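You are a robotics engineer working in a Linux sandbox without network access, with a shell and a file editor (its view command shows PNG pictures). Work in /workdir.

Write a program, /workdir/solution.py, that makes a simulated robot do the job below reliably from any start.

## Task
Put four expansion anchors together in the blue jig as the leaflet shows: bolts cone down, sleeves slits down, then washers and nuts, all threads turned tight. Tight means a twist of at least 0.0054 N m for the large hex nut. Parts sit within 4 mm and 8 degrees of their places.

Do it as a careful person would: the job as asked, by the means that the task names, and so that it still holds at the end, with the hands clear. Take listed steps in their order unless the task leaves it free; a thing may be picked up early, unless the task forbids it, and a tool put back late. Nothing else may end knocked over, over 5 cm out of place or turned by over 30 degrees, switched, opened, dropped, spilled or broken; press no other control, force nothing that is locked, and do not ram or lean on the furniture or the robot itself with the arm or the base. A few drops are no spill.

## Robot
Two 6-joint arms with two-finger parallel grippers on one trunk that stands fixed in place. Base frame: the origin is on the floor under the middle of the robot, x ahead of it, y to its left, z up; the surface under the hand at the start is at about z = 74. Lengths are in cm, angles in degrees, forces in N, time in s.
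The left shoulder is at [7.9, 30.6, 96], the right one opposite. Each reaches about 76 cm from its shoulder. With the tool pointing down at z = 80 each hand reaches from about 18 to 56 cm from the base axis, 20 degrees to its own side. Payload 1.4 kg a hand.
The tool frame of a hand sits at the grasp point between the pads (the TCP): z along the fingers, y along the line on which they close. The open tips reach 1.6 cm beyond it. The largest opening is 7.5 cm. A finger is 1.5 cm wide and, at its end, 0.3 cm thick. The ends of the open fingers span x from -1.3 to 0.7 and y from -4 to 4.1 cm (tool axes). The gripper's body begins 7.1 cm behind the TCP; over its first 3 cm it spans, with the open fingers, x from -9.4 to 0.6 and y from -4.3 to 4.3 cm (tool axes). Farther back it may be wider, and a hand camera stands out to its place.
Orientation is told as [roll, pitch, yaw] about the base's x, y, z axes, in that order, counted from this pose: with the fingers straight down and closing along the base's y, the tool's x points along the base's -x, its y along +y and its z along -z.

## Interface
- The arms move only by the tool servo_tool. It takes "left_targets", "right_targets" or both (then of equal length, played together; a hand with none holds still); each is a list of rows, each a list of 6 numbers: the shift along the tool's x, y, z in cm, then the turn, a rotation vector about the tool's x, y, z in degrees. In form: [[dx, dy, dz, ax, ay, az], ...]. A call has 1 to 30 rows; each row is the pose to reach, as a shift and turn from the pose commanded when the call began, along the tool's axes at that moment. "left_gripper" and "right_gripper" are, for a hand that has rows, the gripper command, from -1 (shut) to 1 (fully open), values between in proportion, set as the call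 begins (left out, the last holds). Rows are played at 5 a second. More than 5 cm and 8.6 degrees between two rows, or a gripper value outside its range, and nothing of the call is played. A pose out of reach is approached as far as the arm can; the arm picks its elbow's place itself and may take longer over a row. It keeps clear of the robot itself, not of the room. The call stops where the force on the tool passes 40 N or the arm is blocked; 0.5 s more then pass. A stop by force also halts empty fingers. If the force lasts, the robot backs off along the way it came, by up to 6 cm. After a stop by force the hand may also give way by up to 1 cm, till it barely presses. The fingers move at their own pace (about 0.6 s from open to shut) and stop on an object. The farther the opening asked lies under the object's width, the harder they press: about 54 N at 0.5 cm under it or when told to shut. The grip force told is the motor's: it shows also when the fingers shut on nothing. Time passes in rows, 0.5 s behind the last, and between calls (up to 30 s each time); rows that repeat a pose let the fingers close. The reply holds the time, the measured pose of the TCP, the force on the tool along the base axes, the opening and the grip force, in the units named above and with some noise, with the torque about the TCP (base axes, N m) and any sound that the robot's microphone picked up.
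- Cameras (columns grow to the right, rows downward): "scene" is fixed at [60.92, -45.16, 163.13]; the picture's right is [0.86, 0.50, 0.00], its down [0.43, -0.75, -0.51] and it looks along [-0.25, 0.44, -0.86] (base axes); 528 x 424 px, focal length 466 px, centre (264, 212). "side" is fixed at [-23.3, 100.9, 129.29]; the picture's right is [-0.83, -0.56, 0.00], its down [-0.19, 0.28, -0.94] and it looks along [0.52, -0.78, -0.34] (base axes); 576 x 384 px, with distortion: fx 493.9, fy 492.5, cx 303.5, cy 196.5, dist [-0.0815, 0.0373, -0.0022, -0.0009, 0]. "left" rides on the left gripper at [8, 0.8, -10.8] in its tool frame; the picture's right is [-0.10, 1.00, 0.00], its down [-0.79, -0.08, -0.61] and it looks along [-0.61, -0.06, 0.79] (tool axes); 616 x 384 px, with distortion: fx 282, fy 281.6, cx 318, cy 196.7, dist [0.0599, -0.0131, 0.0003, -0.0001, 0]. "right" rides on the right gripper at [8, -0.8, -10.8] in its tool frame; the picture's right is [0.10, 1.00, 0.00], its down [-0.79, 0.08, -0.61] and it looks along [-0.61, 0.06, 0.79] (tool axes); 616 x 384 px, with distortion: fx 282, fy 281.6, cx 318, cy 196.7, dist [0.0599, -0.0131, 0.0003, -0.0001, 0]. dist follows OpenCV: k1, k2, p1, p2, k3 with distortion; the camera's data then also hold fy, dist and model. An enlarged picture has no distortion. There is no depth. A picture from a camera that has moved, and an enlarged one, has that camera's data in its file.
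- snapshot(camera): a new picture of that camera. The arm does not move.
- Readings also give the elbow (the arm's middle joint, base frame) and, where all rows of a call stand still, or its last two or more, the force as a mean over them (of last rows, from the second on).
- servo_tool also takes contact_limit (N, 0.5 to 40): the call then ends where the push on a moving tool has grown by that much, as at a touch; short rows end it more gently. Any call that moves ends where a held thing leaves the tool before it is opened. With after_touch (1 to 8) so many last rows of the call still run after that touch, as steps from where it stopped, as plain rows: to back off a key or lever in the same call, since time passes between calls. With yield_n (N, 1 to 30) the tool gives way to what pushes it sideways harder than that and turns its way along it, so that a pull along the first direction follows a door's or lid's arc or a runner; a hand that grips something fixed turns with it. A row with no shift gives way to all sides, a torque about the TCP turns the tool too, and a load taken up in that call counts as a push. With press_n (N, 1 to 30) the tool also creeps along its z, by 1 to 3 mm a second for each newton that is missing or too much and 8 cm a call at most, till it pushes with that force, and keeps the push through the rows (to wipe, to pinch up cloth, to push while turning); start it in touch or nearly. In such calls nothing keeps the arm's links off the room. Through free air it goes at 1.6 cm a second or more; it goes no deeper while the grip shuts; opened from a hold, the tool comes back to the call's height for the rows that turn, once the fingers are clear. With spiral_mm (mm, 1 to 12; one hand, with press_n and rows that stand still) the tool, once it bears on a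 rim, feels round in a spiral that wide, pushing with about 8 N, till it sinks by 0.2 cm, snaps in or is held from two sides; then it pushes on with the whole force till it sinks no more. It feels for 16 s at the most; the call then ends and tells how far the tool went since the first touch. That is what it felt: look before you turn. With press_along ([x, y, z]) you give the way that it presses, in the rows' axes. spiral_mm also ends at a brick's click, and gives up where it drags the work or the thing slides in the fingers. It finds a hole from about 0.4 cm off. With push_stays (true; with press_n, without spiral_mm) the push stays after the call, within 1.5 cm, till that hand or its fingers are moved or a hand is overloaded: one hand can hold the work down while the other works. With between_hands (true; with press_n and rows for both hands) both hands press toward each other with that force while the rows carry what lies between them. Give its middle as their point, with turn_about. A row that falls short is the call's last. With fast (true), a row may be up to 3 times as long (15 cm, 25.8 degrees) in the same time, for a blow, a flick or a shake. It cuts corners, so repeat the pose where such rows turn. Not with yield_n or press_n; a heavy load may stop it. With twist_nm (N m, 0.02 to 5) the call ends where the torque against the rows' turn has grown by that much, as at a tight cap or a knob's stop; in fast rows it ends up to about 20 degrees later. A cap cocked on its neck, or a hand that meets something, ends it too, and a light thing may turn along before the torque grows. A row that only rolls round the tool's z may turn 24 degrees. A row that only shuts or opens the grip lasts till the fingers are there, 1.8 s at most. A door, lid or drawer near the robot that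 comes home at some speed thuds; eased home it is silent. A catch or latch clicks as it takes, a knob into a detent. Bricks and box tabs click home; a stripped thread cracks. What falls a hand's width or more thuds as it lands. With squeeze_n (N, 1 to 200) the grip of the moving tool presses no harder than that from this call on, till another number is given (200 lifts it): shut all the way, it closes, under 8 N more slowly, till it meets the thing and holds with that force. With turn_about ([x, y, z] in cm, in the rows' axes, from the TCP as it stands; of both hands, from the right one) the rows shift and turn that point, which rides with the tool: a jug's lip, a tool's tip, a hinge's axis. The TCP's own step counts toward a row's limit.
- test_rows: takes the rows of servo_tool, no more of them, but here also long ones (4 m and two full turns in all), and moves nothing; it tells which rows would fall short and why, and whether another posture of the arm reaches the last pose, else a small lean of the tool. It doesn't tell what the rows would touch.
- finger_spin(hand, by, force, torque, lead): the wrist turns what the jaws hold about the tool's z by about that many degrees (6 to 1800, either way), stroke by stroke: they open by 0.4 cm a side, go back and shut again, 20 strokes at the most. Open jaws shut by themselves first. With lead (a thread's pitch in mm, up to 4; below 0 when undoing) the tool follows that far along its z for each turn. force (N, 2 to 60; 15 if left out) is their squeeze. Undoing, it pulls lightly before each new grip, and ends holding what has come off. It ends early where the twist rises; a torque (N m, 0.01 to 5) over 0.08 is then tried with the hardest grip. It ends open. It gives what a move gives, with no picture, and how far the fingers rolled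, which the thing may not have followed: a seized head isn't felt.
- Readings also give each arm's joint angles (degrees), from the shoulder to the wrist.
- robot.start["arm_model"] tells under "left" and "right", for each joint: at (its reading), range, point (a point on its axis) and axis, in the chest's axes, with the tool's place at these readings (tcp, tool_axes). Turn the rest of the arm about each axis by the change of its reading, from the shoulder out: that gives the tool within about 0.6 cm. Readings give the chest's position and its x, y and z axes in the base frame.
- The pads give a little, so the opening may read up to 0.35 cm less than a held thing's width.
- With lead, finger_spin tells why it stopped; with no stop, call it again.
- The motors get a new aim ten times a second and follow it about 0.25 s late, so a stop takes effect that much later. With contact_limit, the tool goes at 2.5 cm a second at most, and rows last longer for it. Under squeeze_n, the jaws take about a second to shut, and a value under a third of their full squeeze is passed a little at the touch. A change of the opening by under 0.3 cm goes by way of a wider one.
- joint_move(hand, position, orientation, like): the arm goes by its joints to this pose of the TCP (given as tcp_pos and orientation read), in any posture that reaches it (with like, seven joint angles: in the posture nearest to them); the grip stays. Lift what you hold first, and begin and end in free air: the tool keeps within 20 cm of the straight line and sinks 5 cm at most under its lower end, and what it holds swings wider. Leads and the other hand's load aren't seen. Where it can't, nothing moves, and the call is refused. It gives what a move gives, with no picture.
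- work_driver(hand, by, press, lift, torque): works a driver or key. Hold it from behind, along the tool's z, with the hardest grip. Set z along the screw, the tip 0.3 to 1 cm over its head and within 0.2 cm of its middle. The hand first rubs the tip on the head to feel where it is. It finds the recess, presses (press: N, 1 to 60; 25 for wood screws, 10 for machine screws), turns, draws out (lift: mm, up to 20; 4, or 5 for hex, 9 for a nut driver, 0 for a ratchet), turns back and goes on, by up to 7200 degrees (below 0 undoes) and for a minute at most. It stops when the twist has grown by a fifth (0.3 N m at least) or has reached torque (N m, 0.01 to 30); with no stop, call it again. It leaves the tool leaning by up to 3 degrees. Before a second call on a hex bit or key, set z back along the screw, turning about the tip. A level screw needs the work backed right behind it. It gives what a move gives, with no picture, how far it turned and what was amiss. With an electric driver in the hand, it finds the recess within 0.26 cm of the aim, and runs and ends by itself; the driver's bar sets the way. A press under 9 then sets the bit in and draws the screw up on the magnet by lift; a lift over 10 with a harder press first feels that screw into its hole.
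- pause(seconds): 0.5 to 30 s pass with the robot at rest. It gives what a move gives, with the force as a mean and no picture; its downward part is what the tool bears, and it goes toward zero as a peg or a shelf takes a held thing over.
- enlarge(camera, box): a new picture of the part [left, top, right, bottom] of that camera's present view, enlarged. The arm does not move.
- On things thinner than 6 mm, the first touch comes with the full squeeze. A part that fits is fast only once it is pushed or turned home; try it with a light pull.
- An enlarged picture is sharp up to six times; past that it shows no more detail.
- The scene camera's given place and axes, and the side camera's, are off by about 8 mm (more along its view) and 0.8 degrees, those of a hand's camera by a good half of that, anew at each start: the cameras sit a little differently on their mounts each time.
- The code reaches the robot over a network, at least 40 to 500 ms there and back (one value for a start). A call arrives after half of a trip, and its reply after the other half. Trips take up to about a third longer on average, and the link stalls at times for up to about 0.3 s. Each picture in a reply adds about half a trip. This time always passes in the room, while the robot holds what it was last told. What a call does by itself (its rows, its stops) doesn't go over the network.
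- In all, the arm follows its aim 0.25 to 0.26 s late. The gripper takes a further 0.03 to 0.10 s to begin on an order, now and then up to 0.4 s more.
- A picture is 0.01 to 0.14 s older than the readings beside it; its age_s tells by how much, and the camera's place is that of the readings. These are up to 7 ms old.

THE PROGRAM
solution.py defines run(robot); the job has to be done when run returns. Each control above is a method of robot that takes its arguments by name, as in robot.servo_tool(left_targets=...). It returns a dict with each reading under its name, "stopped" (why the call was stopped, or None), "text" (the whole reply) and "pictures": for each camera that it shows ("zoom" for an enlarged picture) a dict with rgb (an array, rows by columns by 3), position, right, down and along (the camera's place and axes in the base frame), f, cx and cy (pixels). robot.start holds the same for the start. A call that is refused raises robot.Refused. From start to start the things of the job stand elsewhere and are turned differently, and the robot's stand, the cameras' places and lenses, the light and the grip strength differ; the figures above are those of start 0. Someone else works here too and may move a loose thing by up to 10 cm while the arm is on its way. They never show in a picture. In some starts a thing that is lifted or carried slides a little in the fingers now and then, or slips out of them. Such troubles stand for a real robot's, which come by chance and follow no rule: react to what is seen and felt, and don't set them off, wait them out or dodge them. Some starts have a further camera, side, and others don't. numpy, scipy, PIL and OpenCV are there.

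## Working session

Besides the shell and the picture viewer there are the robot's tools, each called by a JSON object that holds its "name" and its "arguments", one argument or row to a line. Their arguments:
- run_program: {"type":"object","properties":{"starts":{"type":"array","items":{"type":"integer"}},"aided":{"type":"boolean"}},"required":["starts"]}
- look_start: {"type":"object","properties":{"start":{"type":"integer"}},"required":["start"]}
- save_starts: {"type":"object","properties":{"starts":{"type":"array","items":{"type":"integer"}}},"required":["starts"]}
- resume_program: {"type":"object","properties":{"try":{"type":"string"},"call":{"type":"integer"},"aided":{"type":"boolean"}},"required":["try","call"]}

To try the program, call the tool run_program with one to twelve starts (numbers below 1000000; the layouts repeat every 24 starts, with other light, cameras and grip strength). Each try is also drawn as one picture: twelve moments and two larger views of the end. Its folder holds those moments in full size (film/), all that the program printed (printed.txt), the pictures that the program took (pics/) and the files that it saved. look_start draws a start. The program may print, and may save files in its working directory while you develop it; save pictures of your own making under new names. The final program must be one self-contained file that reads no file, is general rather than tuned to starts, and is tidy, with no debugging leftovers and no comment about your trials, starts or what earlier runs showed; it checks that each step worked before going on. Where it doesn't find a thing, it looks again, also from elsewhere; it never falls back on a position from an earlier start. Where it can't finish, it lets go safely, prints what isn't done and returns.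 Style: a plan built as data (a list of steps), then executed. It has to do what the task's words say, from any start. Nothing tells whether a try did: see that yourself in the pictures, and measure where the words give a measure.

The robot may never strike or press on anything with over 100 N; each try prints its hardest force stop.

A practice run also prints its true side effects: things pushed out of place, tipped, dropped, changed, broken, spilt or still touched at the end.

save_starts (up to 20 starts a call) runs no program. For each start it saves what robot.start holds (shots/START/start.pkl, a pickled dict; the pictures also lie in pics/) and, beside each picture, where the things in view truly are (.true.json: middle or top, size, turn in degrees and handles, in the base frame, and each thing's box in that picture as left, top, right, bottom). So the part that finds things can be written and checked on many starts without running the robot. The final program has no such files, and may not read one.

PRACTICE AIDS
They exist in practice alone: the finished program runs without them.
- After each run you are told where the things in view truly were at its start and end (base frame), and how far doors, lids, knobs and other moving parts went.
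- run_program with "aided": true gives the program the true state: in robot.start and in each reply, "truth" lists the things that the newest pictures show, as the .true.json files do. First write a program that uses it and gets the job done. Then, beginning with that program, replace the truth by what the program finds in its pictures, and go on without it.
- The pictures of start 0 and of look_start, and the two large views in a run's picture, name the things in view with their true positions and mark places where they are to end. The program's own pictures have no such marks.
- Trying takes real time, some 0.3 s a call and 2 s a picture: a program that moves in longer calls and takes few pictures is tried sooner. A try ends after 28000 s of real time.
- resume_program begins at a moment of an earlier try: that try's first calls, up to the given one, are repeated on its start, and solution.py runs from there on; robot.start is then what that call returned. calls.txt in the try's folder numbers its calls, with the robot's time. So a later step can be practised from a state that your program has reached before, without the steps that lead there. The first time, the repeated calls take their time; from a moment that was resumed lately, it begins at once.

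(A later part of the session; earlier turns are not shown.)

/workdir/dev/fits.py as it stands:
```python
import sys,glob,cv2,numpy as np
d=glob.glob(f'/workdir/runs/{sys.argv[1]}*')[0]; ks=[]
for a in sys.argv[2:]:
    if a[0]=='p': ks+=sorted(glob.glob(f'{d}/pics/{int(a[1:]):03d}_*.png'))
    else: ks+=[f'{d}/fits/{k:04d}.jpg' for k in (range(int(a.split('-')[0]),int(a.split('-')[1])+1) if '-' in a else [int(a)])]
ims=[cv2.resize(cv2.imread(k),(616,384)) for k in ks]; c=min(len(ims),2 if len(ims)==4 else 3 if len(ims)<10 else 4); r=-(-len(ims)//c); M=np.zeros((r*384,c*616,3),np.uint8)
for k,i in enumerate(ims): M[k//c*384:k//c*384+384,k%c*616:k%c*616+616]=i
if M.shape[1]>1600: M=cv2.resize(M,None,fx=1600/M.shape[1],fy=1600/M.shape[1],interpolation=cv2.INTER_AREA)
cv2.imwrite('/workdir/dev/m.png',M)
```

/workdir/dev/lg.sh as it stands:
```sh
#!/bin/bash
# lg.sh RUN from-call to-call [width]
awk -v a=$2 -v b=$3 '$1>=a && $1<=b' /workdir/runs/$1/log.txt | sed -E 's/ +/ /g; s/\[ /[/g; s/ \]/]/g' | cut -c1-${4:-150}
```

```bash
cd /workdir; sed -n 1,290p dev/src/i_fitter.py
```

```text
# ------------------------------------------------------------------- fitting

BOLT_END = above(lathe(BOLT_PROFILE, [(0.6, 8.7), (0.45, 9)]), 8.5)
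# Offsets (cm) along the camera's heading and across it, for one try after another at a place.
TRIES = ((0, 0), (-0.16, 0), (0.16, 0), (0, 0.15), (0, -0.15), (-0.3, 0), (0.3, 0))
SPANNER_GAP = 3.8
WRENCH_PUSH = 2.5   # the soft arm, told to go this much deeper, keeps the anchor from spinning in the jig
TIGHT = 0.02        # N m, the least twist at which the arm can be told to stop
JIG_LIFT = 4.5      # the soft arm, told to rise by this much, bears most of the jig's weight


class Fitter(Scout):
    """Does the steps of the plan."""

    def __init__(self, robot):
        super().__init__(robot)
        self.home = None            # where the jig stood
        self.failures = 0           # of the step at hand

    def fitter_of(self, kind):
        return self.left if kind == "bolt" else self.right

    # -- taking a part

    def choose(self, arms, part, hole):
        """A grasp of a part; if it costs little more, one that can go straight to the hole."""
        choices = grasps(self.bench, arms, part)
        if not choices:
            raise Trouble(f"no hand can take the {part.kind} at {np.round(part.middle[:2])}")
        for grasp in choices[:8] if hole is not None else []:
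            if grasp.cost < choices[0].cost + 1.0 and placing(
                    self.bench, grasp.arm, part.kind, inv(grasp.pose) @ part.pose, hole) is not None:
                return grasp
        return choices[0]

    def pick(self, part, hole=None):
        """Finds a part from above and takes it up. Returns the arm that holds it."""
        grasp = self.choose(self.arms, part, hole)
        for last in (False, False, True):
            arm, before, held = grasp.arm, grasp.pose, inv(grasp.pose) @ part.pose
            with self.trying(grasp):
                self.travel(arm, shifted(grasp.pose, Z * (grasp.clear + 4)), grasp.gap)
                self.find_part(arm, part)
            far, turn = apart(before, part.pose @ inv(held))
            grasp = self.choose([arm] if far < 2.5 else self.arms, part, hole)
            far, turn = apart(before, grasp.pose)
            if grasp.arm is arm and far < 2.5 and (turn < 12 or last):
                break
        else:
            raise Trouble(f"the {part.kind} did not keep its place")
        with self.trying(grasp):
            self.take_up(grasp, part)
        return arm

    @contextlib.contextmanager
    def trying(self, grasp):
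        """Remembers a grasp that runs into trouble, so that the next one is made another way."""
        try:
            yield
        except Trouble:
            self.bench.failed.append(grasp.pose)
            raise

    def take_up(self, grasp, part):
        """From above a part: goes down, shuts the fingers on it and lifts it."""
        arm, kind = grasp.arm, KINDS[part.kind]
        arm.descend(grasp.pose, (grasp.clear + 2.0, grasp.clear + 0.9), gap=grasp.gap)
        held, before = inv(grasp.pose) @ part.pose, part.middle
        if not self.examine(arm, part, 0.7, 6):
            raise Trouble(f"the {part.kind} did not show when the hand came near")
        pose = shifted(grasp.pose, part.middle - before)
        arm.descend(pose, (grasp.clear + 0.3, 0.45, 0))
        if part.kind == "nut" and not part.lying:
            held = held @ flat(0, 0, wrap(bearing(-pose[:3, 0]) - NUT_HOLD - yaw_of(grasp.pose @ held), 60), 0)
        held = shifted(held, (inv(arm.tool) @ pose)[:3, 3] * (1, 0, 1))
        arm.grip(0, squeeze_n=kind.squeeze)
        if not -0.35 < arm.gap - kind.width < (0.4 if part.kind == "nut" and part.lying else 0.1):
            gap = arm.gap
            arm.grip(grasp.gap, squeeze_n=200)
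            arm.line(shifted(pose, Z * (grasp.clear + 1)), 1.0)
            raise Trouble(f"the fingers shut to {gap:.2f} cm on the {part.kind}")
        self.bench.loose.remove(part)
        arm.load = Part(part.kind, held)
        arm.line(shifted(pose, Z * 3), 0.8, rest=0)
        self.check_load(arm)

    def find_part(self, arm, part):
        """Makes sure of a part's place from above it."""
        bench, before = self.bench, part.middle
        tray = bench.tray_at(before, 3.0)
        if self.examine(arm, part, 1.6, 9 if part.lying else 30):
            pose = part.pose
            if part.stowed:
                bench.move(tray, shifted(tray.pose, part.middle - before))
            elif tray:
                self.track(arm, tray)
            part.pose = pose
            return
        if tray:
            pose = tray.pose
            self.find_again(arm, tray)
            if apart(pose, tray.pose)[0] > 1.5 or apart(pose, tray.pose)[1] > 5:
                raise Trouble(f"the {tray.kind} has been moved")
        bench.loose.remove(part)
        self.lose(arm, part.kind, before, "is no longer where it was")

    def held_fit(self, arm, held, reach, tips):
        """Looks for the held part within `reach` cm of a pose in the fingers, tipped by one of some angles.

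        Returns the score and the pose.
        """
        kind = arm.load.kind
        view = arm.look(Part(kind, arm.tool @ held).hull, reach + 0.15)
        x, y, z = view.tool[:3, :3].T
        T, pads, fits = view.tool @ held, apply(view.tool, (-0.3, 0, 1.0)), []
        spins = range(-24, 25, 6) if kind == "nut" and len(tips) == 1 else (0,)
        poses = [turned(T, pads, y * tip) @ flat(0, 0, spin, 0) for tip in tips for spin in spins]
        for shape in KINDS[kind].shapes:
            start = search(view, shape, poses, max(0.04, reach / 15), reach * x, reach * z)[1]
            root = doubt(start, pads, (2.5 * y, 0.7 * x, 0.7 * z), (0.2 * x, 0.2 * z, 0.04 * y))
            fits.append(Fit(view, shape, start, np.c_[root, (0, 0, 4 * (kind == "nut"), 0, 0, 0)]))
        fit = max(fits, key=lambda fit: fit.score)
        return fit.score, inv(view.tool) @ fit.pose

    def feel(self, arm):
        """Measures how the part lies in the fingers, where it may have slid or tipped. Tells whether it shows."""
        part = arm.load
        score, held = self.held_fit(arm, part.pose, 0.25, (0,))
        if score < 0.75:
            limit = 78 if part.kind == "washer" else 36
            rough = self.held_fit(arm, part.pose, 1.2, range(-limit, limit + 1, 3))[1]
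            score, held = max((score + 0.05, held), self.held_fit(arm, rough, 0.25, (0,)), key=lambda fit: fit[0])
        if score > 0.55:
            part.pose = held
        return score > 0.55

    def release(self, arm):
        """Opens the fingers and raises them clear of the part."""
        top, kind = apply(arm.tool, arm.load.hull)[:, 2].max(), KINDS[arm.load.kind]
        arm.load = None
        arm.grip(kind.width + 1.4, squeeze_n=200)
        arm.line(shifted(arm.tool, Z * (top + 2.5 - apply(arm.tool, PAD)[:, 2].min())), 1.2)

    # -- moving a part to a handier place

    def set_down(self, arm, keep_out=()):
        """Puts the held part on a free spot of the table, handy for the arm that fits such parts."""
        bench, part = self.bench, arm.load
        kind, fitter = KINDS[part.kind], self.fitter_of(part.kind)
        lying = part.kind == "bolt" or (part.kind == "sleeve" and not -20 < levelling_lean(part.pose) < 50)
        spots = table_cells(1.5).reshape(-1, 3)
        spots = spots[(spots[:, 0] > max(bench.front + 5, 24)) & (abs(spots[:, 1]) < 36)]
        areas = [block(tray.pose, 0, 0, *TRAY_HALF[tray.kind], 1) for tray in bench.trays]
        space = beside(spots, np.vstack([bench.blocks(floors=False), *areas, *keep_out])).min(1)
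        space -= kind.length / 2 if lying else kind.radius
        costs = (0.5 * np.maximum(4.5 - space, 0) ** 2 + 0.02 * np.linalg.norm(spots - arm.place, axis=1)
                 + 0.15 * np.maximum(np.linalg.norm((spots - fitter.base)[:, :2], axis=1) - 42, 0)
                 + 0.3 * np.maximum(abs(np.linalg.norm((spots - arm.base)[:, :2], axis=1) - 38) - 9, 0))
        blocks, balls = bench.blocks(), hand_balls(kind.width + 1.4)
        lean = wrap(levelling_lean(part.pose) + 90, 180) if lying else np.clip(levelling_lean(part.pose), -15, 45)

        def lowered(R, spot):
            T = frame(R, spot - R @ part.middle)
            return shifted(T, Z * (TABLE - apply(T, np.vstack([part.hull, PAD]))[:, 2].min()))

        def handy(T):
            again = frame(attitude(bearing(-(T @ part.pose)[:3, 2]), 40), T[:3, 3])
            return not lying or (room(again, balls, blocks) > 0.2 and fitter.ease(again) > 8
                                 and fitter.ease(shifted(again, Z * 6)) > 3)

        spots, turns = spots[np.argsort(costs)[:400:5]], sorted(range(-120, 121, 15), key=abs)
        for fussy, spot, turn in itertools.product((True, False), spots, turns):
            T = lowered(attitude(bearing(spot - arm.base) + turn, lean), spot)
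            if (room(T, balls, blocks) > 0.2 and arm.ease(T) > 3 and arm.ease(shifted(T, Z * 4)) > 0
                    and (not fussy or handy(T))):
                break
        else:
            raise Trouble(f"there is no free spot for the {part.kind}")
        self.travel(arm, shifted(T, Z * 3))
        self.feel(arm)
        T = lowered(T[:3, :3], spot)
        arm.line(shifted(T, Z * 0.8), 1.0)
        arm.line(shifted(T, -Z * 0.25), 0.4)
        arm.relax()
        self.check_load(arm)
        laid = Part(part.kind, arm.tool @ part.pose)
        x, y = laid.middle[:2]
        laid.pose = (rolled_pose(part.kind, (x, y, TABLE), bearing(laid.pose[:3, 2])) if lying
                     else flat(x, y, yaw_of(laid.pose)))
        self.release(arm)
        if not self.examine(arm, laid, 1.6, 9 if lying else 30):
            self.lose(arm, laid.kind, laid.middle, "did not stay where it was put down")
        bench.loose.append(laid)

    @staticmethod
    def upright(T, part, at):
        """The tool pose nearest to T that stands a held part upright at a point."""
        pose = T @ part.pose
        axis = pose[:3, 2]
        tilt = unit(np.cross(axis, Z) + 1e-9) * math.degrees(math.acos(min(axis[2], 1.0)))
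        return shifted(turned(T, pose[:3, 3], tilt), at - pose[:3, 3])

    # -- putting a part in its place

    def bolt_end(self, view, jig, hole):
        """The middle of the upper end of the bolt in a hole, or None."""
        T = jig @ frame(p=(HOLES[hole], 0, KINDS["bolt"].seat))
        start = search(view, BOLT_END, [T], 0.04, 0.9 * X, 0.9 * Y)[1]
        fit = Fit(view, BOLT_END, start, [0.1, 0.1, 0, 0.3, 0.3, 0.03])
        return apply(fit.pose, Z * KINDS["bolt"].length) if fit.score > GOOD and fit.count > 24 else None

    def hover(self, arm, pose):
        """From the pose at the mouth, the one above it from which the camera sees the bolt's end."""
        part = arm.load
        kind, sight = KINDS[part.kind], apply(pose, part.pose[:3, 3] - arm.mount[:3, 3]) - pose[:3, 3]
        if part.kind == "bolt":
            aside = np.zeros(3)
        elif pose[2, 0] > 0.35:
            aside = 3.3 * pose[:3, 1]
        else:
            slope = norm(sight[:2]) / (kind.hover - sight[2])
            aside = unit(sight * (1, 1, 0)) * max(0.0, kind.radius + 1.15 - kind.hover * slope)
        return shifted(pose, Z * kind.hover + aside)

    def aim(self, arm, hole):
        """Lines the held part up over its place. Returns the tool pose at the mouth, and the jig's pose."""
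        part = arm.load
        for _ in range(3):
            pose = placing(self.bench, arm, part.kind, part.pose, hole)
            if pose is None:
                raise Trouble(f"the {arm.side} hand cannot bring the {part.kind} upright to its place")
            self.travel(arm, self.hover(arm, pose))
            if part.kind == "bolt":
                jig = self.see_jig(arm)
            else:                       # the bolt's end is the aim, and little of the jig may be in view
                self.track(arm, self.bench.jig, least=15)
                jig = self.bench.jig.pose
            if not self.feel(arm):
                raise Trouble(f"the {part.kind} does not show in the fingers")
            for _ in range(2):
                end = mouth = apply(jig, (HOLES[hole], 0, mouth_height(part.kind)))
                if part.kind != "bolt":
                    view = arm.look(mouth + drum(1.0, 0, 0), 0.5)
                    end = self.bolt_end(view.without([apply(view.tool, part.hull)], 0.05), jig, hole)
                pose = self.upright(arm.tool, part, mouth if end is None else end)
                far, turn = apart(arm.tool, self.hover(arm, pose))
                if turn > 8:
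                    break
                if end is not None and far < 0.8 and turn < 2.5:
                    return pose, jig
                arm.line(shifted(self.hover(arm, pose), Z * 0.5 * (end is None)), 1.0)
        self.find_again(arm, self.bench.jig)
        raise Trouble(f"the {part.kind} could not be lined up with its place")

    def lower(self, arm, pose, depth):
        """Goes down from the mouth by a depth. Returns how far the hand followed."""
        arm.line(shifted(pose, -Z * depth), 0.4)
        self.check_load(arm)
        return pose[2, 3] - arm.place[2]

    def work_down(self, arm, pose, depth):
        """Goes down from the mouth by a depth; on a rim, it circles under a light push. Tells whether it got there."""
        for radius in (0.18, 0.3, 0.45):
            short = depth - self.lower(arm, pose, depth)
            if short < 0.55:
                return True
            bearing_down = shifted(pose, -Z * min(depth, depth - short + 0.5))
            arm.play([shifted(bearing_down, radius * level(angle)) for angle in range(0, 400, 40)])
        return depth - self.lower(arm, pose, depth) < 0.55

    def slide_on(self, arm, pose, axis):
        """Takes a bolt, sleeve or washer down from its mouth to its seat, which lies on `axis`."""
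        name = arm.load.kind
        if name == "washer":
            return self.lower(arm, pose, 0.7) > 0.42 and self.lower(arm, pose, 1.35) > 0.85
        if not (self.work_down(arm, pose, 1.0) if name == "bolt" else self.lower(arm, pose, 1.1) > 0.6):
            return False
        pose = shifted(pose, (axis - apply(pose, arm.load.place)) * (1, 1, 0))
        if name == "sleeve":
            arm.line(shifted(pose, -Z * (BOLT_TIP - 0.5)), 1.0, rest=0)
        return self.work_down(arm, pose, mouth_height(name) - KINDS[name].seat)

    def start_thread(self, arm, pose):
        """Presses the nut on the bolt and gives it a first turn. A light pull tells whether it has taken."""
        end = apply(pose, arm.load.place)
        self.lower(arm, pose, 0.8)
        poses = [turned(pose, end, -Z * angle) for angle in range(8, FIRST_TURN + 1, 8)]
        arm.play([shifted(T, -Z * 0.8) for T in poses + poses[-1:]])
        pose = poses[-1]
        arm.line(shifted(pose, Z * 1.7), 0.35)
```

```bash
cd /workdir; sed -n 290,560p dev/src/i_fitter.py; cat dev/src/j_run.py dev/src/x_dev.py; cat dev/lib.py
```

```text
        arm.line(shifted(pose, Z * 1.7), 0.35)
        self.check_load(arm)
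        nut, drop = apply(arm.tool, arm.load.place), BOLT_TIP - KINDS["washer"].seat
        view = arm.look(np.vstack([end + drum(1.2, -drop, 0), nut + drum(1.1, 0, 1)]), 0.3)
        view = view.without([apply(view.tool, arm.load.hull), nut + drum(0.6, -2.5, 0)], 0.05)
        stays, follows = (search(view, WASHER, [flat(*nut[:2], 0, z - drop)], 0.04, 0.2 * X, 0.2 * Y)[0]
                          for z in (end[2], nut[2]))
        if follows > stays:
            self.lower(arm, pose, 0.2)
        return follows > stays

    def put(self, arm, hole):
        """Puts the held part in its place and looks whether it sits there."""
        kind = arm.load.kind
        for offset in TRIES:
            pose, jig = self.aim(arm, hole)
            pose = shifted(pose, rot(Z * bearing(-pose[:3, 0])) @ (*offset, 0))
            arm.descend(pose, KINDS[kind].hover * np.array([0.6, 0.35]), arm.load.place)
            arm.descend(pose, (0.3,), arm.load.place)
            if (self.start_thread(arm, pose) if kind == "nut"
                    else self.slide_on(arm, pose, apply(jig, (HOLES[hole], 0, 0)))):
                break
            arm.line(shifted(frame(arm.tool[:3, :3], pose[:3, 3]) if kind != "nut" else arm.tool, Z * 1.5), 0.8)
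        else:
            raise Trouble(f"the {kind} did not go onto its place")
        self.release(arm)
        if kind != "nut" and not self.seated(arm, kind, hole, jig):
            self.lose(arm, kind, self.bench.hole(hole), "does not sit in its place")
        self.bench.fitted[hole].append(kind)

    def seated(self, arm, kind, hole, jig):
        """Whether a bolt, sleeve or washer shows at its seat."""
        view = arm.look(apply(jig, (HOLES[hole], 0, BOLT_TIP)) + drum(1.2, -2, 0), 0.7)
        end = self.bolt_end(view, jig, hole)
        if end is None or kind == "bolt":
            return end is not None
        shapes = [above(shape, KINDS[kind].length - 1.0) for shape in KINDS[kind].shapes]
        seat = flat(*end[:2], 0, end[2] - BOLT_TIP + KINDS[kind].seat)
        return presence(view.without([end + drum(0.58, -1.1, 0)], 0.03), shapes, seat) > GOOD

    def shows(self, arm, kind, hole):
        """Looks anew whether a part is in its place."""
        if not self.face(arm, self.bench.hole(hole, BOLT_TIP / 2), 24):
            return False
        self.see_jig(arm)
        return self.find_nut(arm, hole)[1].score > GOOD if kind == "nut" else self.seated(arm, kind, hole, self.bench.jig.pose)

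    def fit(self, kind, hole):
        """Fits one part: takes it, by way of a handier spot if need be, and puts it in its place."""
        bench = self.bench
        for turn in range(7):
            arm = next((arm for arm in self.arms if arm.load), None)
            if kind in bench.fitted[hole]:
                return
            if arm is None:
                if not bench.parts(kind):
                    self.hunt(kind, bench.hole(hole), ((50, -50, 0)[self.failures % 3],))
                if not bench.parts(kind):
                    raise Trouble(f"no {kind} was found")
                self.pick(min(bench.parts(kind), key=lambda part: (len(bench.failures_at(part)), part.middle[1])), hole)
            elif (turn == 0 and self.failures % 3 == 2) or placing(bench, arm, kind, arm.load.pose, hole) is None:
                self.set_down(arm)
            else:
                self.put(arm, hole)
        raise Trouble(f"the {kind} did not come to its place")

    # -- running a nut down

    def find_nut(self, arm, hole):
        """A close picture of an anchor's top, and the fit of a nut on it."""
        at = self.bench.hole(hole, KINDS["nut"].seat + 0.45)
        view = arm.look(at + drum(1.2, -0.7, 1.45), 0.8)
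        sight = unit(at - view.eye)
        across = unit(np.cross(sight, Z))
        start = search(view, nut_shape, [flat(*at[:2], yaw, at[2]) for yaw in range(0, 60, 6)], 0.07,
                       1.0 * across, 1.2 * np.cross(sight, across))[1]
        return view, max((Fit(view, nut_shape, shifted(start, sight * more), [1, 1, 5, 0.3, 0.3, 0.3])
                          for more in (-0.6, 0, 0.6)), key=lambda fit: fit.score)

    def read_nut(self, arm, hole):
        """The pose of the nut on an anchor, and whether it is down: then the bolt's end is level with it."""
        view, fit = self.find_nut(arm, hole)
        if fit.score < GOOD:
            del self.bench.fitted[hole][len(KINDS) - 1:]
            self.lose(arm, "nut", self.bench.hole(hole), "does not show on its anchor")
        down = tip_depth(view, fit.pose) < 0.17
        if down and not washer_under(view, fit.pose):
            raise Trouble("the washer does not show under the nut")
        return fit.pose, down

    def spin(self, arm, at, start, end):
        """Gives a nut a clockwise stroke between two headings, and swings the open fingers back by half a turn."""
        arm.lag = np.zeros(3)
        arm.play(arc(at - Z * 0.5, start, end, 15) + [spanner(at, end)], 0, 3, fast=True, squeeze_n=200)
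        if abs(arm.gap - NUT_FLATS) > 0.35:
            raise Trouble("the fingers missed the nut")
        arm.play(arc(at, end, end + 180, 15)[1:] + [spanner(at, end + 180)], SPANNER_GAP, 3, fast=True)

    def wrench(self, arm, at, start):
        """Turns a nut while pushing its anchor into the jig. Tells whether it stood against the twist."""
        poses = arc(at - Z * WRENCH_PUSH, start, start - 150, 6)
        arm.grip(0)
        arm.line(poses[0], 0.6, rest=2)
        firm = not arm.play(poses[1:11], twist_nm=TIGHT)
        arm.play(poses[10:] + [spanner(at, start - 150)] * 2)
        arm.grip(SPANNER_GAP)
        return firm

    def tighten(self, hole):
        """Runs a nut down by half turns until the bolt's end is level with it, then turns it hard."""
        self.fit("nut", hole)
        seat = self.bench.hole(hole, KINDS["nut"].seat)

        def spare(arm):
            return min(arm.ease(spanner(seat + Z * up, bearing(seat - arm.base) + turn))
                       for up in (0.6, 3.6) for turn in range(-90, 91, 30))

        arm = max(self.arms, key=lambda arm: min(spare(arm), 15) + 8 * (not arm.resting))
        end, firm = bearing(seat - arm.base) - 90, False
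        self.travel(arm, spanner(seat + Z * 3.6, end + 150), SPANNER_GAP)
        self.see_jig(arm)
        for count in (11, 4, 4, 4, 4, 4):
            nut, down = self.read_nut(arm, hole)
            if down and firm:
                return
            # The tips stay well over the washer, which they would squeeze out of its place.
            at = np.r_[nut[:2, 3], nut[2, 3] + 0.5 if down else max(nut[2, 3] - 0.25, seat[2] + 0.55)]
            start = end + 150 + wrap(yaw_of(nut) + NUT_HOLD - end - 150, 60)
            arm.descend(spanner(at, start), (2.0, 0.8, 0), gap=SPANNER_GAP)
            for _ in range(1 if down else count):
                self.spin(arm, at, start, end)
                start = end + 180
            firm = down and self.wrench(arm, at, start)
            arm.line(shifted(arm.tool, Z * 3.0), 1.0)
        raise Trouble("the nut did not come tight")

    # -- sliding the jig

    def drag(self, arm, grip, way):
        """Takes most of the held jig's weight off the table and draws it along a way."""
        height, push = (arm.tool @ inv(grip))[2, 3], np.zeros(3)

        def pulling(state):
            poses = [flat(*(state + push * share), height + JIG_LIFT * lift) @ grip
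                     for lift in (1, 0.5, 0) for share in (1, 0.7, 0.4, 0)]
            return next((T for T in poses if arm.ease(T) > 1.5), poses[-1])

        arm.line(shifted(arm.tool, Z * JIG_LIFT), 1.0)
        for k, states in enumerate(np.array_split(way, 5) + [way[-1:]] * 3):
            if arm.gap < JIG_WIDTH - 0.6:
                return self.displace(self.bench.jig, arm.tool @ inv(grip))
            arm.play([pulling(state) for state in np.repeat(states, 2, 0)])
            now = arm.tool @ inv(grip)
            miss = np.r_[states[-1, :2] - now[:2, 3], wrap(states[-1, 2] - yaw_of(now))]
            if k > 3 and norm(miss * (1, 1, 0.2)) < 0.8:
                break
            push = np.clip(push + 0.6 * miss, (-3, -3, -12), (3, 3, 12))
        self.displace(self.bench.jig, now)
        arm.line(flat(*now[:2, 3], yaw_of(now), height) @ grip, 0.8, rest=2)

    def slide(self, goals):
        """Slides the jig to one of some goals, after clearing its way."""
        bench, arm = self.bench, self.left
        for _ in range(6):
            for way, parts in jig_routes(bench, arm, goals(bench.jig.pose)):
                grip = jig_grip(bench, arm, way)
                if grip is not None:
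                    break
            else:
                raise Trouble("there is no way for the jig")
            if not parts:
                break
            lane = [block(flat(*state), 0, 0, JIG_LENGTH / 2, JIG_WIDTH / 2, 0) for state in way]
            self.set_down(self.pick(parts[0]), lane)
        self.travel(arm, shifted(bench.jig.pose @ grip, Z * 9), FULL_GAP)
        jig = self.see_jig(arm)
        pose = flat(*jig[:2, 3], yaw_of(jig), jig[2, 3]) @ grip
        arm.line(shifted(pose, Z * 4), 1.5, rest=0)
        arm.descend(pose, (2.5, 1.0, 0))
        arm.grip(0, squeeze_n=200)
        if abs(arm.gap - JIG_WIDTH) < 0.4:
            self.drag(arm, grip, way)
        arm.grip(FULL_GAP)
        arm.line(shifted(arm.tool, Z * 9), 1.5)
        self.see_jig(arm)
        if norm((bench.jig.place - flat(*way[-1])[:3, 3])[:2]) > 2.2 or abs(wrap(yaw_of(bench.jig.pose) - way[-1, 2])) > 10:
            raise Trouble("the jig did not come along")

    def fetch_jig(self):
        """Brings the jig before the robot, where both hands reach all its holes."""
        bench = self.bench

        def goals(jig):
            turns = [wrap(90 - yaw_of(jig), 180) + more for more in (-180, 0, 180)]
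            return [(0.08 * abs(x - 29) + 0.1 * abs(y + 3), x, y, turn)
                    for x in range(25, 36) for y in (-7, -5, -3, -1) for turn in turns if abs(turn) < 170]

        x, y = bench.jig.place[:2]
        if self.home is None:
            self.home = bench.jig.pose
        if not (25 < x < 35 and -8 < y < 0 and abs(wrap(yaw_of(bench.jig.pose) - 90, 180)) < 12):
            self.slide(goals)
        if yaw_of(bench.jig.pose) < 0:
            self.displace(bench.jig, bench.jig.pose @ flat(0, 0, 180, 0))
            self.home = self.home @ flat(0, 0, 180, 0)
        for arm, count, fixed in ((self.left, 2, None), (self.right, 3, bench.jig)):
            self.circle(arm, bench.jig, count, rough=False)
            self.calibrate(arm, fixed)

    def return_jig(self):
        """Slides the jig back to where it stood."""
        def goals(jig):
            turn = wrap(yaw_of(self.home) - yaw_of(jig))
            return [(0.3 * math.hypot(dx, dy) + 0.05 * abs(more), self.home[0, 3] + dx, self.home[1, 3] + dy, turn + more)
                    for dx, dy, more in itertools.product((-1.5, 0, 1.5), (-1.5, 0, 1.5), (-8, 0, 8))]

        far, turn = apart(self.bench.jig.pose, self.home)
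        if far > 3.8 or turn > 20:
            self.slide(goals)

    def inspect(self):
        """Looks whether all four anchors stand in the jig with their nuts down."""
        for hole in range(len(HOLES)):
            at = self.bench.hole(hole, BOLT_TIP)
            if not self.face(self.left, at, 20):
                raise Trouble("an anchor is out of sight")
            self.see_jig(self.left)
            if not self.read_nut(self.left, hole)[1]:
                raise Trouble("a nut is not down")

    # -- after trouble

    def count_in(self, arm, kind, place):
        """Looks whether a part that was lost near the jig has come to sit on an anchor."""
        for hole, parts in enumerate(self.bench.fitted):
            if (list(KINDS).index(kind) == len(parts) and norm((self.bench.hole(hole) - place)[:2]) < 7
                    and self.missing(kind) and self.shows(arm, kind, hole)):
                parts.append(kind)

    def recover(self):
        """Frees the fingers of whatever they hold but should not, and looks for what was lost."""
        for arm in self.arms:
            if not arm.load and not arm.resting and arm.gap > 0.7:
                arm.grip(min(arm.gap + 1.0, FULL_GAP), squeeze_n=200)
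        if self.lost:
            kind, place, arm = self.lost
            arm.line(shifted(arm.tool, Z * np.clip(TABLE + 14 - arm.place[2], 0, 8)), 1.5)
            self.count_in(arm, kind, place)
            self.lost = None
            self.hunt(kind, place, (0, 70))
            self.count_in(arm, kind, place)

    def withdraw(self):
        """Lays down what is held and takes the hands away."""
        for arm in self.arms:
            if arm.load:
                self.set_down(arm)
        for arm in self.arms:
            self.rest(arm)


# ------------------------------------------------------------------ the plan

PLAN = ([("survey",), ("fetch_jig",)]
        + [("fit", kind, hole) for kind in ("bolt", "sleeve", "washer") for hole in range(len(HOLES))]
        + [step for hole in range(len(HOLES)) for step in (("fit", "nut", hole), ("tighten", hole))]
        + [("return_jig",), ("inspect",)])
ATTEMPTS = 8


def describe(step):
    return " ".join(str(word).replace("_", " ") for word in step)


def attempt(job, step):
    """Does one step, trying again after trouble. Tells whether it is done."""
    for job.failures in range(ATTEMPTS):
        try:
            if job.failures:
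                job.recover()
            getattr(job, step[0])(*step[1:])
            return True
        except (Trouble, job.robot.Refused, ValueError, cv2.error) as trouble:
            print(f"{describe(step)}: {trouble}")
    return False


def run(robot):
    job = Fitter(robot)
    undone = list(itertools.dropwhile(functools.partial(attempt, job), PLAN))
    attempt(job, ("withdraw",))
    print("Not done: " + ", ".join(map(describe, undone)) if undone else "All four anchors are together and tight.")

import pickle, time, sys, os
np.set_printoptions(suppress=True,precision=2,linewidth=170)
class _D: log=None; n=0; k=0; t=0; t0=time.time(); depth=0; rb=None; pics=True
def log(*a):
    if _D.log: print(f'{_D.n:4d} {_D.t:5.0f}s',' '*_D.depth+' '.join(str(x) for x in a).replace('\n',' '),file=_D.log,flush=True)
def say(*a): print(*a); log(*a)
class Logged:
    def __init__(s,robot,n=0):
        s.r=robot; s.start=robot.start; s.Refused=robot.Refused; _D.n=n; _D.rb=s; _D.log=open('log.txt','w'); os.makedirs('fits',exist_ok=True); s.truth=None
    def __getattr__(s,name):
        def call(**kw):
            try: r=getattr(s.r,name)(**kw)
            except s.Refused as e: log('REFUSED',name,e); raise
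            _D.n+=1; _D.t=r.get('time',_D.t); s.last=r; s.truth=r.get('truth',s.truth)
            extra=[l for l in r['text'].split('\n') if not l.startswith(('left_','right_','time','chest')) and 'joints allow' not in l and 'stops so far' not in l and l.strip()]
            if name not in('snapshot','enlarge') and (r.get('stopped') or extra): log(f'[{name}]',r.get('stopped') or '',' '.join(extra)[:400])
            return r
        return call
def _caller(k=2):
    f=sys._getframe(k); names=[]
    while f and len(names)<2:
        if not f.f_code.co_name.startswith(('<','_')): names.append(f.f_code.co_name)
        f=f.f_back
    return '<'.join(names)
_fit=Fit.__init__; _search=search
def _fitlog(self,views,shape,*a,**k):
    _fit(self,views,shape,*a,**k)
    if not _D.log: return
    v=views[-1] if isinstance(views,list) else views; _D.k+=1; who=_caller(); u=unnudge(self.pose)
    log(f'fit#{_D.k} {who} {self.score:.2f} n{self.count} at',u[3:],f'yaw {yaw_of(self.pose):.0f} tilt {math.degrees(math.acos(min(1,self.pose[2,2]))):.1f}',f's{getattr(_D,"s",0):.2f}')
    im=v.rgb.copy(); im[v.hidden>0]=im[v.hidden>0]*.75+np.array([0,40,0])
    for p in outline(v,shape,self.pose)[1]: cv2.circle(im,tuple(np.round(p).astype(int).tolist()),1,(255,0,0),-1)
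    cv2.putText(im,f'#{_D.k} {who} {self.score:.2f}',(3,14),0,.5,(255,255,0),1,cv2.LINE_AA)
    cv2.imwrite(f'fits/{_D.k:04d}.jpg',im[...,::-1],[cv2.IMWRITE_JPEG_QUALITY,85])
Fit.__init__=_fitlog
def search(*a):
    r=_search(*a); _D.s=r[0]
    if _caller().startswith('start_thread'): log('search',round(r[0],2),r[1][:3,3])
    return r
def _brief(x):
    if isinstance(x,Arm): return x.side
    if isinstance(x,Thing): return f'{x.kind}@{x.middle if isinstance(x,Part) else x.place}'
    if isinstance(x,Grasp): return f'grasp({x.arm.side} {_brief(x.pose)} gap {x.gap:.1f} cost {x.cost:.1f})'
    if isinstance(x,np.ndarray) and x.shape==(4,4): return f'{x[:3,3]}h{bearing(-x[:3,0]):.0f}l{math.degrees(math.asin(np.clip(-x[2,0],-1,1))):.0f}'
    if isinstance(x,(tuple,list)): return '('+', '.join(_brief(y) for y in x[:4])+')'
    if isinstance(x,(View,Fit)) or callable(x): return type(x).__name__
    if isinstance(x,dict): return '('+', '.join(_brief(y) for y in x.values())+')'
    if isinstance(x,float): return f'{x:.2f}'
    return str(x)
def _trace(owner,name,result=False,quiet=False):
    f=getattr(owner,name) if owner else globals()[name]
    def _g(*a,**k):
        if not quiet: log(name,*[_brief(x) for x in a[1:]]); _D.depth+=1
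        try: r=f(*a,**k)
        finally: _D.depth-=not quiet
        if result: log(name,'->',_brief(r))
        return r
    if owner: setattr(owner,name,_g)
    else: globals()[name]=_g
for _n in'fly circle find_again hunt pick put set_down tighten slide release'.split(): _trace(Fitter,_n)
for _n in'choose aim lower slide_on start_thread seated wrench shows'.split(): _trace(Fitter,_n,True,True)
_trace(Arm,'calibrate',True,True); _trace(None,'tip_depth',True,True); _trace(None,'slits_at_origin',True,True)
_grip=Arm.grip; _scan=scan; _feel=Fitter.feel
def _griplog(s,gap,**k): _grip(s,gap,**k); log(f'grip {gap:.1f} -> {s.gap:.2f} at',s.place,'lag',s.lag)
Arm.grip=_griplog
_play=Arm.play
def _playlog(s,poses,*a,**k):
    r=_play(s,poses,*a,**k)
    if not _caller().startswith(('fly','settle')) or not r: log(f'. {_caller()} {len(poses)} to',poses[-1][:3,3],'off',s.place-poses[-1][:3,3],f'{apart(s.tool,poses[-1])[1]:.1f}deg F',np.array(_D.rb.last[s.side+'_ft_force']),f'g{s.gap:.2f}',f"Tz{_D.rb.last[s.side+'_ft_torque'][2]:.2f}" if 'fast' in k or 'wrench' in _caller() else '','' if r else 'STOPPED')
    return r
Arm.play=_playlog
def scan(*a):
    r=_scan(*a); log('scan',*[f'{s:.2f}{T[:3,3]}' for s,T in r]); return r
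def _feellog(s,arm):
    b=arm.load.pose; r=_feel(s,arm); d=arm.load.pose; log('felt',r,'shift',d[:3,3]-b[:3,3],'turn',unrot(d[:3,:3]@b[:3,:3].T),'at',d[:3,3]); return r
Fitter.feel=_feellog
def _pack(x,memo):
    if isinstance(x,(Arm,Thing,Bench,Fitter)):
        if id(x) not in memo:
            memo[id(x)]=d={'__c':type(x).__name__}; d.update({k:_pack(v,memo) for k,v in x.__dict__.items() if k!='robot'})
        return memo[id(x)]
    if isinstance(x,(list,tuple)): return type(x)(_pack(y,memo) for y in x)
    return x
def _unpack(x,memo,robot):
    if isinstance(x,dict) and '__c' in x:
        if id(x) not in memo:
            c=globals()[x['__c']]; memo[id(x)]=o=c.__new__(c); o.__dict__.update({k:_unpack(v,memo,robot) for k,v in x.items() if k!='__c'})
            if isinstance(o,(Arm,Fitter)): o.robot=robot
        return memo[id(x)]
    if isinstance(x,(list,tuple)): return type(x)(_unpack(y,memo,robot) for y in x)
    return x
_attempt=attempt; _run=run; _print=print
def attempt(job,step):
    k=PLAN.index(step) if step in PLAN else 99
    pickle.dump((_D.n,_pack(job,{})),open(f'ck{k:02d}.pkl','wb')); log(f'===== step {k}',step,f'real {time.time()-_D.t0:.0f} cpu {time.process_time():.0f}')
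    return _attempt(job,step)
def print(*a,**k):
    _print(*a,**k)
    if not k: log('PRINT',*a)
def revive(robot,run,k):
    import glob
    n,d=pickle.load(open(glob.glob(f'/workdir/runs/{run}/ck{k:02d}.pkl')[0],'rb')); robot=Logged(robot,n) if robot else None
    job=_unpack(d,{},robot); job.bench.__dict__.setdefault('failed',[])
    if robot:
        for a in job.arms: a.take(robot.start)
    return job
def steps(job,a,b):
    for step in PLAN[a:b]:
        if not attempt(job,step): break
    pickle.dump((_D.n,_pack(job,{})),open(f'ck{b:02d}.pkl','wb')); print(f'calls {_D.n} sim {_D.t:.0f} real {time.time()-_D.t0:.0f} cpu {time.process_time():.0f}')
def run(robot):
    _run(Logged(robot)); print(f'calls {_D.n} sim {_D.t:.0f} real {time.time()-_D.t0:.0f} cpu {time.process_time():.0f}')
import glob as _g
for _f in sorted(_g.glob('/workdir/dev/src/[a-x]_*.py')): exec(compile(open(_f).read(),_f,'exec'))
class FakeRobot:
    def __init__(s,n=0): s.start=pickle.load(open(f'/workdir/shots/{n}/start.pkl','rb'))
def unkeep(d):
    v=View.__new__(View); v.__dict__.update(d['view']); v.image=cv2.GaussianBlur(v.rgb.astype(np.float32),(0,0),.8); h,w=v.rgb.shape[:2]; v.hidden=np.unpackbits(d['hidden'])[:h*w].reshape(h,w).copy(); return v
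def draw(v,shape=None,T=None,im=None,col=(255,255,0)):
    im=v.rgb.copy() if im is None else im
    if shape is not None:
        for p in outline(v,shape,T)[1]: cv2.circle(im,tuple(np.round(p).astype(int)),0 if v.focal[0]<400 else 1,col,-1)
    return im
def sheet(ims,cols=3,tags=None,name='/workdir/dev/m.png',maxw=1900):
    h=max(i.shape[0] for i in ims); w=max(i.shape[1] for i in ims); rows=-(-len(ims)//cols); M=np.zeros((rows*h,cols*w,3),np.uint8)
    for k,i in enumerate(ims):
        i=np.ascontiguousarray(i).copy()
        if tags: cv2.putText(i,str(tags[k]),(3,14),0,.5,(255,255,0),1,cv2.LINE_AA)
        M[k//cols*h:k//cols*h+i.shape[0],k%cols*w:k%cols*w+i.shape[1]]=i
    if M.shape[1]>maxw: M=cv2.resize(M,None,fx=maxw/M.shape[1],fy=maxw/M.shape[1],interpolation=cv2.INTER_AREA)
    cv2.imwrite(name,M[...,::-1])
def unwrap(v,T,z0,z1,w=1.5,s=100,grid=.2):
    e=apply(inv(T),v.eye); t=unit(np.array([-e[1],e[0],0]))
    r,z=np.meshgrid(np.arange(-w*s,w*s+1)/s,np.arange(z1*s,z0*s,-1)/s)
    im=v.sample(v.project(apply(T,r[...,None]*t+z[...,None]*Z)),v.rgb.astype(np.float32)).clip(0,255).astype(np.uint8)
    for zz in np.arange(np.ceil(z0*2)/2,z1,.5):
        y=int(round((z1-zz)*s)); cv2.putText(im,f'{zz:.1f}',(0,y+4),0,.35,(255,255,0))
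        for rr in np.arange(-int(w/grid),int(w/grid)+1)*grid: cv2.circle(im,(int(round((rr+w)*s)),y),1 if abs(rr)<.01 else 0,(255,0,0),-1)
    return im
def load(n): return pickle.load(open(_g.glob(f'/workdir/runs/{n:03d}_*/dev.pkl')[0],'rb'))
def over(v,shape,T,half=1.6,size=500):
    pts,P,_=outline(v,shape,T); c=(P.min(0)+P.max(0))/2; h=max(half*v.scale(T[:3,3]),(P.max(0)-P.min(0)).max()*.55); k=size/(2*h)
    M=np.array([[k,0,size/2-k*c[0]],[0,k,size/2-k*c[1]]]); im=cv2.warpAffine(v.rgb,M,(size,size),flags=cv2.INTER_CUBIC)
    for p in (P-c)*k+size/2: cv2.circle(im,tuple(np.round(p).astype(int)),1,(255,0,0),-1)
    return im
def misfit(v,shape,T):
    pts,P,N=outline(v,shape,T); o,s=nearest_edges(v,P,N,4); return np.mean(np.where(s>2,np.minimum(abs(o),2),2))
def tune(make,p0,items,spread,step=.02):
    p=np.array(p0,float); Ts=[T for v,T in items]
    def cost(p):
        sh=make(*p); fs=[Fit(v,sh,T,spread,(2,2)) for (v,_),T in zip(items,Ts)]
        return np.mean([misfit(v,sh,f.pose) for (v,_),f in zip(items,fs)]),[f.pose for f in fs]
    c,Ts=cost(p)
    for st in(step,step,step/2,step/2,step/4):
        for k in range(len(p)):
            for d in(st,-st):
                while True:
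                    q=p.copy(); q[k]+=d; c2,T2=cost(q)
                    if c2<c-1e-3: p,c,Ts=q,c2,T2
                    else: break
    return p,c,Ts
import json
def job_of(run,k):
    return revive(None,run,k)
def view_of(run,call,job,gap,side=None):
    f=pic_of(run,call); d=json.load(open(f)); d['rgb']=cv2.imread(f[:-4]+'png')[...,::-1].copy()
    v=View(d); arm=job.left if (side or f.split('_')[-1][:-5])=='left' else job.right
    v.joints=arm.solve(v.told@inv(MOUNTS[arm.side])); arm.locate(v)
    for hull in gripper_hulls(gap): v.hide(apply(v.tool,hull),0.06 if 'zoom' in f else 0.15)
    return v

@functools.lru_cache(None)
def _pics(run):
    calls=[int(l.split()[0]) for l in open(f'/workdir/runs/{run}/calls.txt') if 'snapshot' in l or 'enlarge' in l]
    fs=sorted(_g.glob(f'/workdir/runs/{run}/pics/*.json'),key=lambda f:int(f.split('/')[-1].split('_')[0]))
    return dict(zip(calls[::-1],fs[::-1]))
def pic_of(run,call): return _pics(run)[call]
```

```bash
cd /workdir; dev/lg.sh 029_start40 90 135 | cut -c1-220
```

```text
bash: dev/lg.sh: Permission denied
```

```bash
cd /workdir; python3 dev/fits.py 029_start40 45-50; grep -h "held_fit" runs/02[2-9]*/log.txt | head -0; ls runs
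```

```text
003_start8
004_start0
005_start0
006_start0
007_start0
008_start0
009_start0
010_start0
011_start0
012_start0
013_start0
014_start0
015_start1
015_start11
015_start16
015_start17
015_start22
015_start3
016_start0
017_start0
018_start0
019_start0
019_start1
019_start2
020_start1
020_start2
021_start2
022_start27
022_start28
023_start5
023_start6
024_start7
024_start8
025_start7
026_start33
026_start34
027_start35
027_start36
028_start0
029_start40
029_start45
```

```bash
cd /workdir; bash dev/lg.sh 029_start40 90 135 | cut -c1-220
```

```text
 91 222s fit#41 refit<see 0.87 n211 at [29.8 -2.28 77.42] yaw 91 tilt 0.1 s0.53
 91 222s fly right [26.62 -1.61 94.52]h-11l-0 0.40
 93 228s fit#42 refit<see 0.92 n294 at [29.92 -2.33 77.27] yaw 90 tilt 0.6 s0.65
 93 228s calibrate -> (([49.95 -23.24 74.]h-180l-0, [36.05 1.64 77.4]h125l-0, [29.81 -2.2 77.4]h-90l-0), [1.04 3.01 2.5 0.73 2.49 0.94 1.28 1.41 2.29 
 93 228s ===== step 2 ('fit', 'bolt', 0) real 311 cpu 49
 93 228s pick bolt@[44.45 33.4 76.05] 0
 93 228s choose -> grasp(left [44.52 32.43 76.48]h94l40 gap 2.7 cost 0.5)
 93 228s fly right [28. -39. 98.]h-20l-0
 94 235s fly left [44.52 32.43 82.4]h94l40 2.70
 96 240s fit#43 best_fit<examine 0.75 n114 at [43.83 37.94 76.23] yaw 4 tilt 90.2 s0.47
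 96 240s fit#44 best_fit<examine 0.47 n115 at [44.25 29.43 75.93] yaw 7 tilt 87.4 s0.39
 96 240s choose -> grasp(left [44.16 32.48 76.64]h93l40 gap 2.7 cost 0.2)
 97 242s . line<descend 4 to [44.16 32.48 80.57] off [0.1 -0.07 0.19] 0.3deg F [-0.1 -0.3 0.9] g2.71 
 98 244s . line<descend 3 to [44.16 32.48 79.47] off [0.07 0.08 0.02] 0.4deg F [-0.4 0.3 -0.6] g2.71 
 99 244s fit#45 best_fit<examine 0.77 n104 at [43.78 38.07 76.24] yaw 4 tilt 90.5 s0.52
 99 244s fit#46 best_fit<examine 0.56 n94 at [44.2 29.16 76.45] yaw 1 tilt 90.6 s0.35
 100 246s . line<descend 2 to [44.12 32.61 78.86] off [0.03 -0.09 0.07] 0.3deg F [-0.1 -0.3 0.1] g2.71 
 101 247s . line<descend 4 to [44.12 32.61 77.08] off [-0.03 -0.06 0.07] 0.3deg F [-0.2 0.1 0.4] g2.71 
 102 249s . line<descend 2 to [44.12 32.61 76.63] off [-0.02 -0.03 -0.04] 0.2deg F [-0.9 0. -0.3] g2.71 
 103 250s grip 0.0 -> 1.02 at [44.16 32.61 76.56] lag [-0.09 0.11 -0.16]
 104 252s . line<take_up 4 to [44.12 32.61 79.63] off [-0.28 0.08 -0.56] 0.6deg F [-0.8 0.4 -1.3] g1.02 
 104 252s put left 0
 104 252s fly left [30.1 -11.83 84.4]h45l-50 None
 106 257s fit#47 refit<see 1.00 n49 at [29.41 -2.12 77.44] yaw 90 tilt 0.1 s0.23
 107 257s fit#48 held_fit<feel 0.69 n42 at [30.1 -11.72 78.34] yaw -105 tilt 1.0 s0.19
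 108 257s fit#49 held_fit<feel 0.72 n36 at [28.46 -13.37 78.61] yaw -104 tilt 14.0 s0.30
 109 257s fit#50 held_fit<feel 0.75 n36 at [28.49 -13.35 78.54] yaw -104 tilt 14.0 s0.26
 109 257s felt True shift [1.38 -0. 1.59] turn [-0.13 14.69 -0.23] at [-2.6 -0. 5.41]
 109 257s fly left [30.09 -11.27 84.82]h45l-36 None
 111 262s fit#51 refit<see 0.97 n92 at [29.43 -2.2 77.45] yaw 90 tilt 0.0 s0.33
 112 262s fit#52 held_fit<feel 0.66 n32 at [29.55 -11.97 78.82] yaw -105 tilt 0.6 s0.25
 113 262s fit#53 held_fit<feel 0.70 n30 at [29.37 -12.15 78.57] yaw -105 tilt 1.9 s0.32
 114 262s fit#54 held_fit<feel 0.75 n32 at [29.43 -12.09 78.46] yaw -105 tilt 1.3 s0.29
 114 262s felt True shift [-0.03 0.01 0.48] turn [-0.07 1.7 -0.06] at [-2.62 0.01 5.9]
 114 262s aim -> ([30.12 -11.3 83.81]h45l-34, [29.43 -2.2 77.45]h-90l0)
 115 266s . line<descend 2 to [30.12 -11.3 84.71] off [0.09 0.15 -0.27] 0.5deg F [0. -0.3 -0.2] g1.02 
 116 267s . line<descend 2 to [30.12 -11.3 84.33] off [0.11 0.08 0.01] 0.6deg F [-1.1 1. -1.6] g1.02 
 117 268s . line<descend 2 to [30.12 -11.3 84.11] off [0.02 -0.04 0.04] 0.6deg F [-0.5 -0.4 -0.7] g1.02 
 118 270s . line<lower 5 to [30.12 -11.3 82.81] off [-0.05 -0.14 0.64] 0.5deg F [0.1 0.5 1.4] g1.02 
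 118 270s lower -> 0.36
 119 273s . work_down<slide_on 10 to [30.3 -11.3 82.95] off [-0.16 -0.19 0.52] 0.3deg F [0.9 -1.1 1.1] g1.02 
 120 274s . line<lower 2 to [30.12 -11.3 82.81] off [-0.02 -0.21 0.64] 0.4deg F [0.6 0.6 1.6] g1.02 
 120 274s lower -> 0.36
 121 277s . work_down<slide_on 10 to [30.42 -11.3 82.95] off [-0.2 -0.18 0.51] 0.1deg F [-0.7 0.4 0.4] g1.02 
 122 278s . line<lower 2 to [30.12 -11.3 82.81] off [-0.03 -0.26 0.67] 0.4deg F [0.8 0.6 1.7] g1.02 
 122 278s lower -> 0.33
 123 281s . work_down<slide_on 10 to [30.57 -11.3 82.98] off [-0.41 -0.3 0.48] 0.5deg F [-0.6 0. 0.9] g1.02 
 124 282s . line<lower 3 to [30.12 -11.3 82.81] off [-0.06 -0.34 0.65] 0.7deg F [0.5 -0.5 1.9] g1.02 
 124 282s lower -> 0.35
 124 282s slide_on -> False
 125 284s . line<put 5 to [30.12 -11.3 85.31] off [-0.29 -0.02 -0.44] 0.8deg F [0.4 0.4 -1.1] g1.02 
 125 284s fly left [30.12 -11.3 85.26]h45l-34 None
 127 286s fit#55 refit<see 0.98 n94 at [29.55 -2.11 77.46] yaw 90 tilt 0.1 s0.33
 128 286s fit#56 held_fit<feel 0.87 n31 at [29.41 -12.01 78.68] yaw -105 tilt 0.3 s0.31
 128 286s felt True shift [-0.07 0. 0.11] turn [-0.02 -0.12 -0.03] at [-2.7 0.01 6.]
 128 286s aim -> ([30.28 -11.2 83.93]h45l-34, [29.55 -2.11 77.46]h-90l-0)
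 129 289s . line<descend 2 to [30.17 -11.31 84.83] off [-0.02 0.09 0.05] 0.3deg F [0. -0.2 -0.4] g1.02 
 130 290s . line<descend 2 to [30.17 -11.31 84.46] off [-0.01 0.05 -0.16] 0.3deg F [0.9 0. -0.4] g1.02 
 131 291s . line<descend 2 to [30.17 -11.31 84.23] off [0.02 0.03 -0.02] 0.3deg F [-0.3 0.4 0.] g1.02 
 132 293s . line<lower 5 to [30.17 -11.31 82.93] off [-0.05 -0.15 0.55] 0.3deg F [0.8 0.5 1.8] g1.02 
 132 293s lower -> 0.45
 133 295s . line<lower 6 to [30.28 -11.2 81.33] off [-0.06 -0.4 2.04] 1.8deg F [-0.1 0.7 4.7] g1.02 
 133 295s lower -> 0.56
 134 298s . work_down<slide_on 10 to [30.46 -11.2 82.87] off [-0.02 -0.22 0.56] 1.0deg F [-1.3 0.8 1.4] g1.02 
 135 299s . line<lower 5 to [30.28 -11.2 81.33] off [-0.01 -0.41 2.04] 1.8deg F [-0.4 1.6 3.9] g1.02 
 135 299s lower -> 0.56
```

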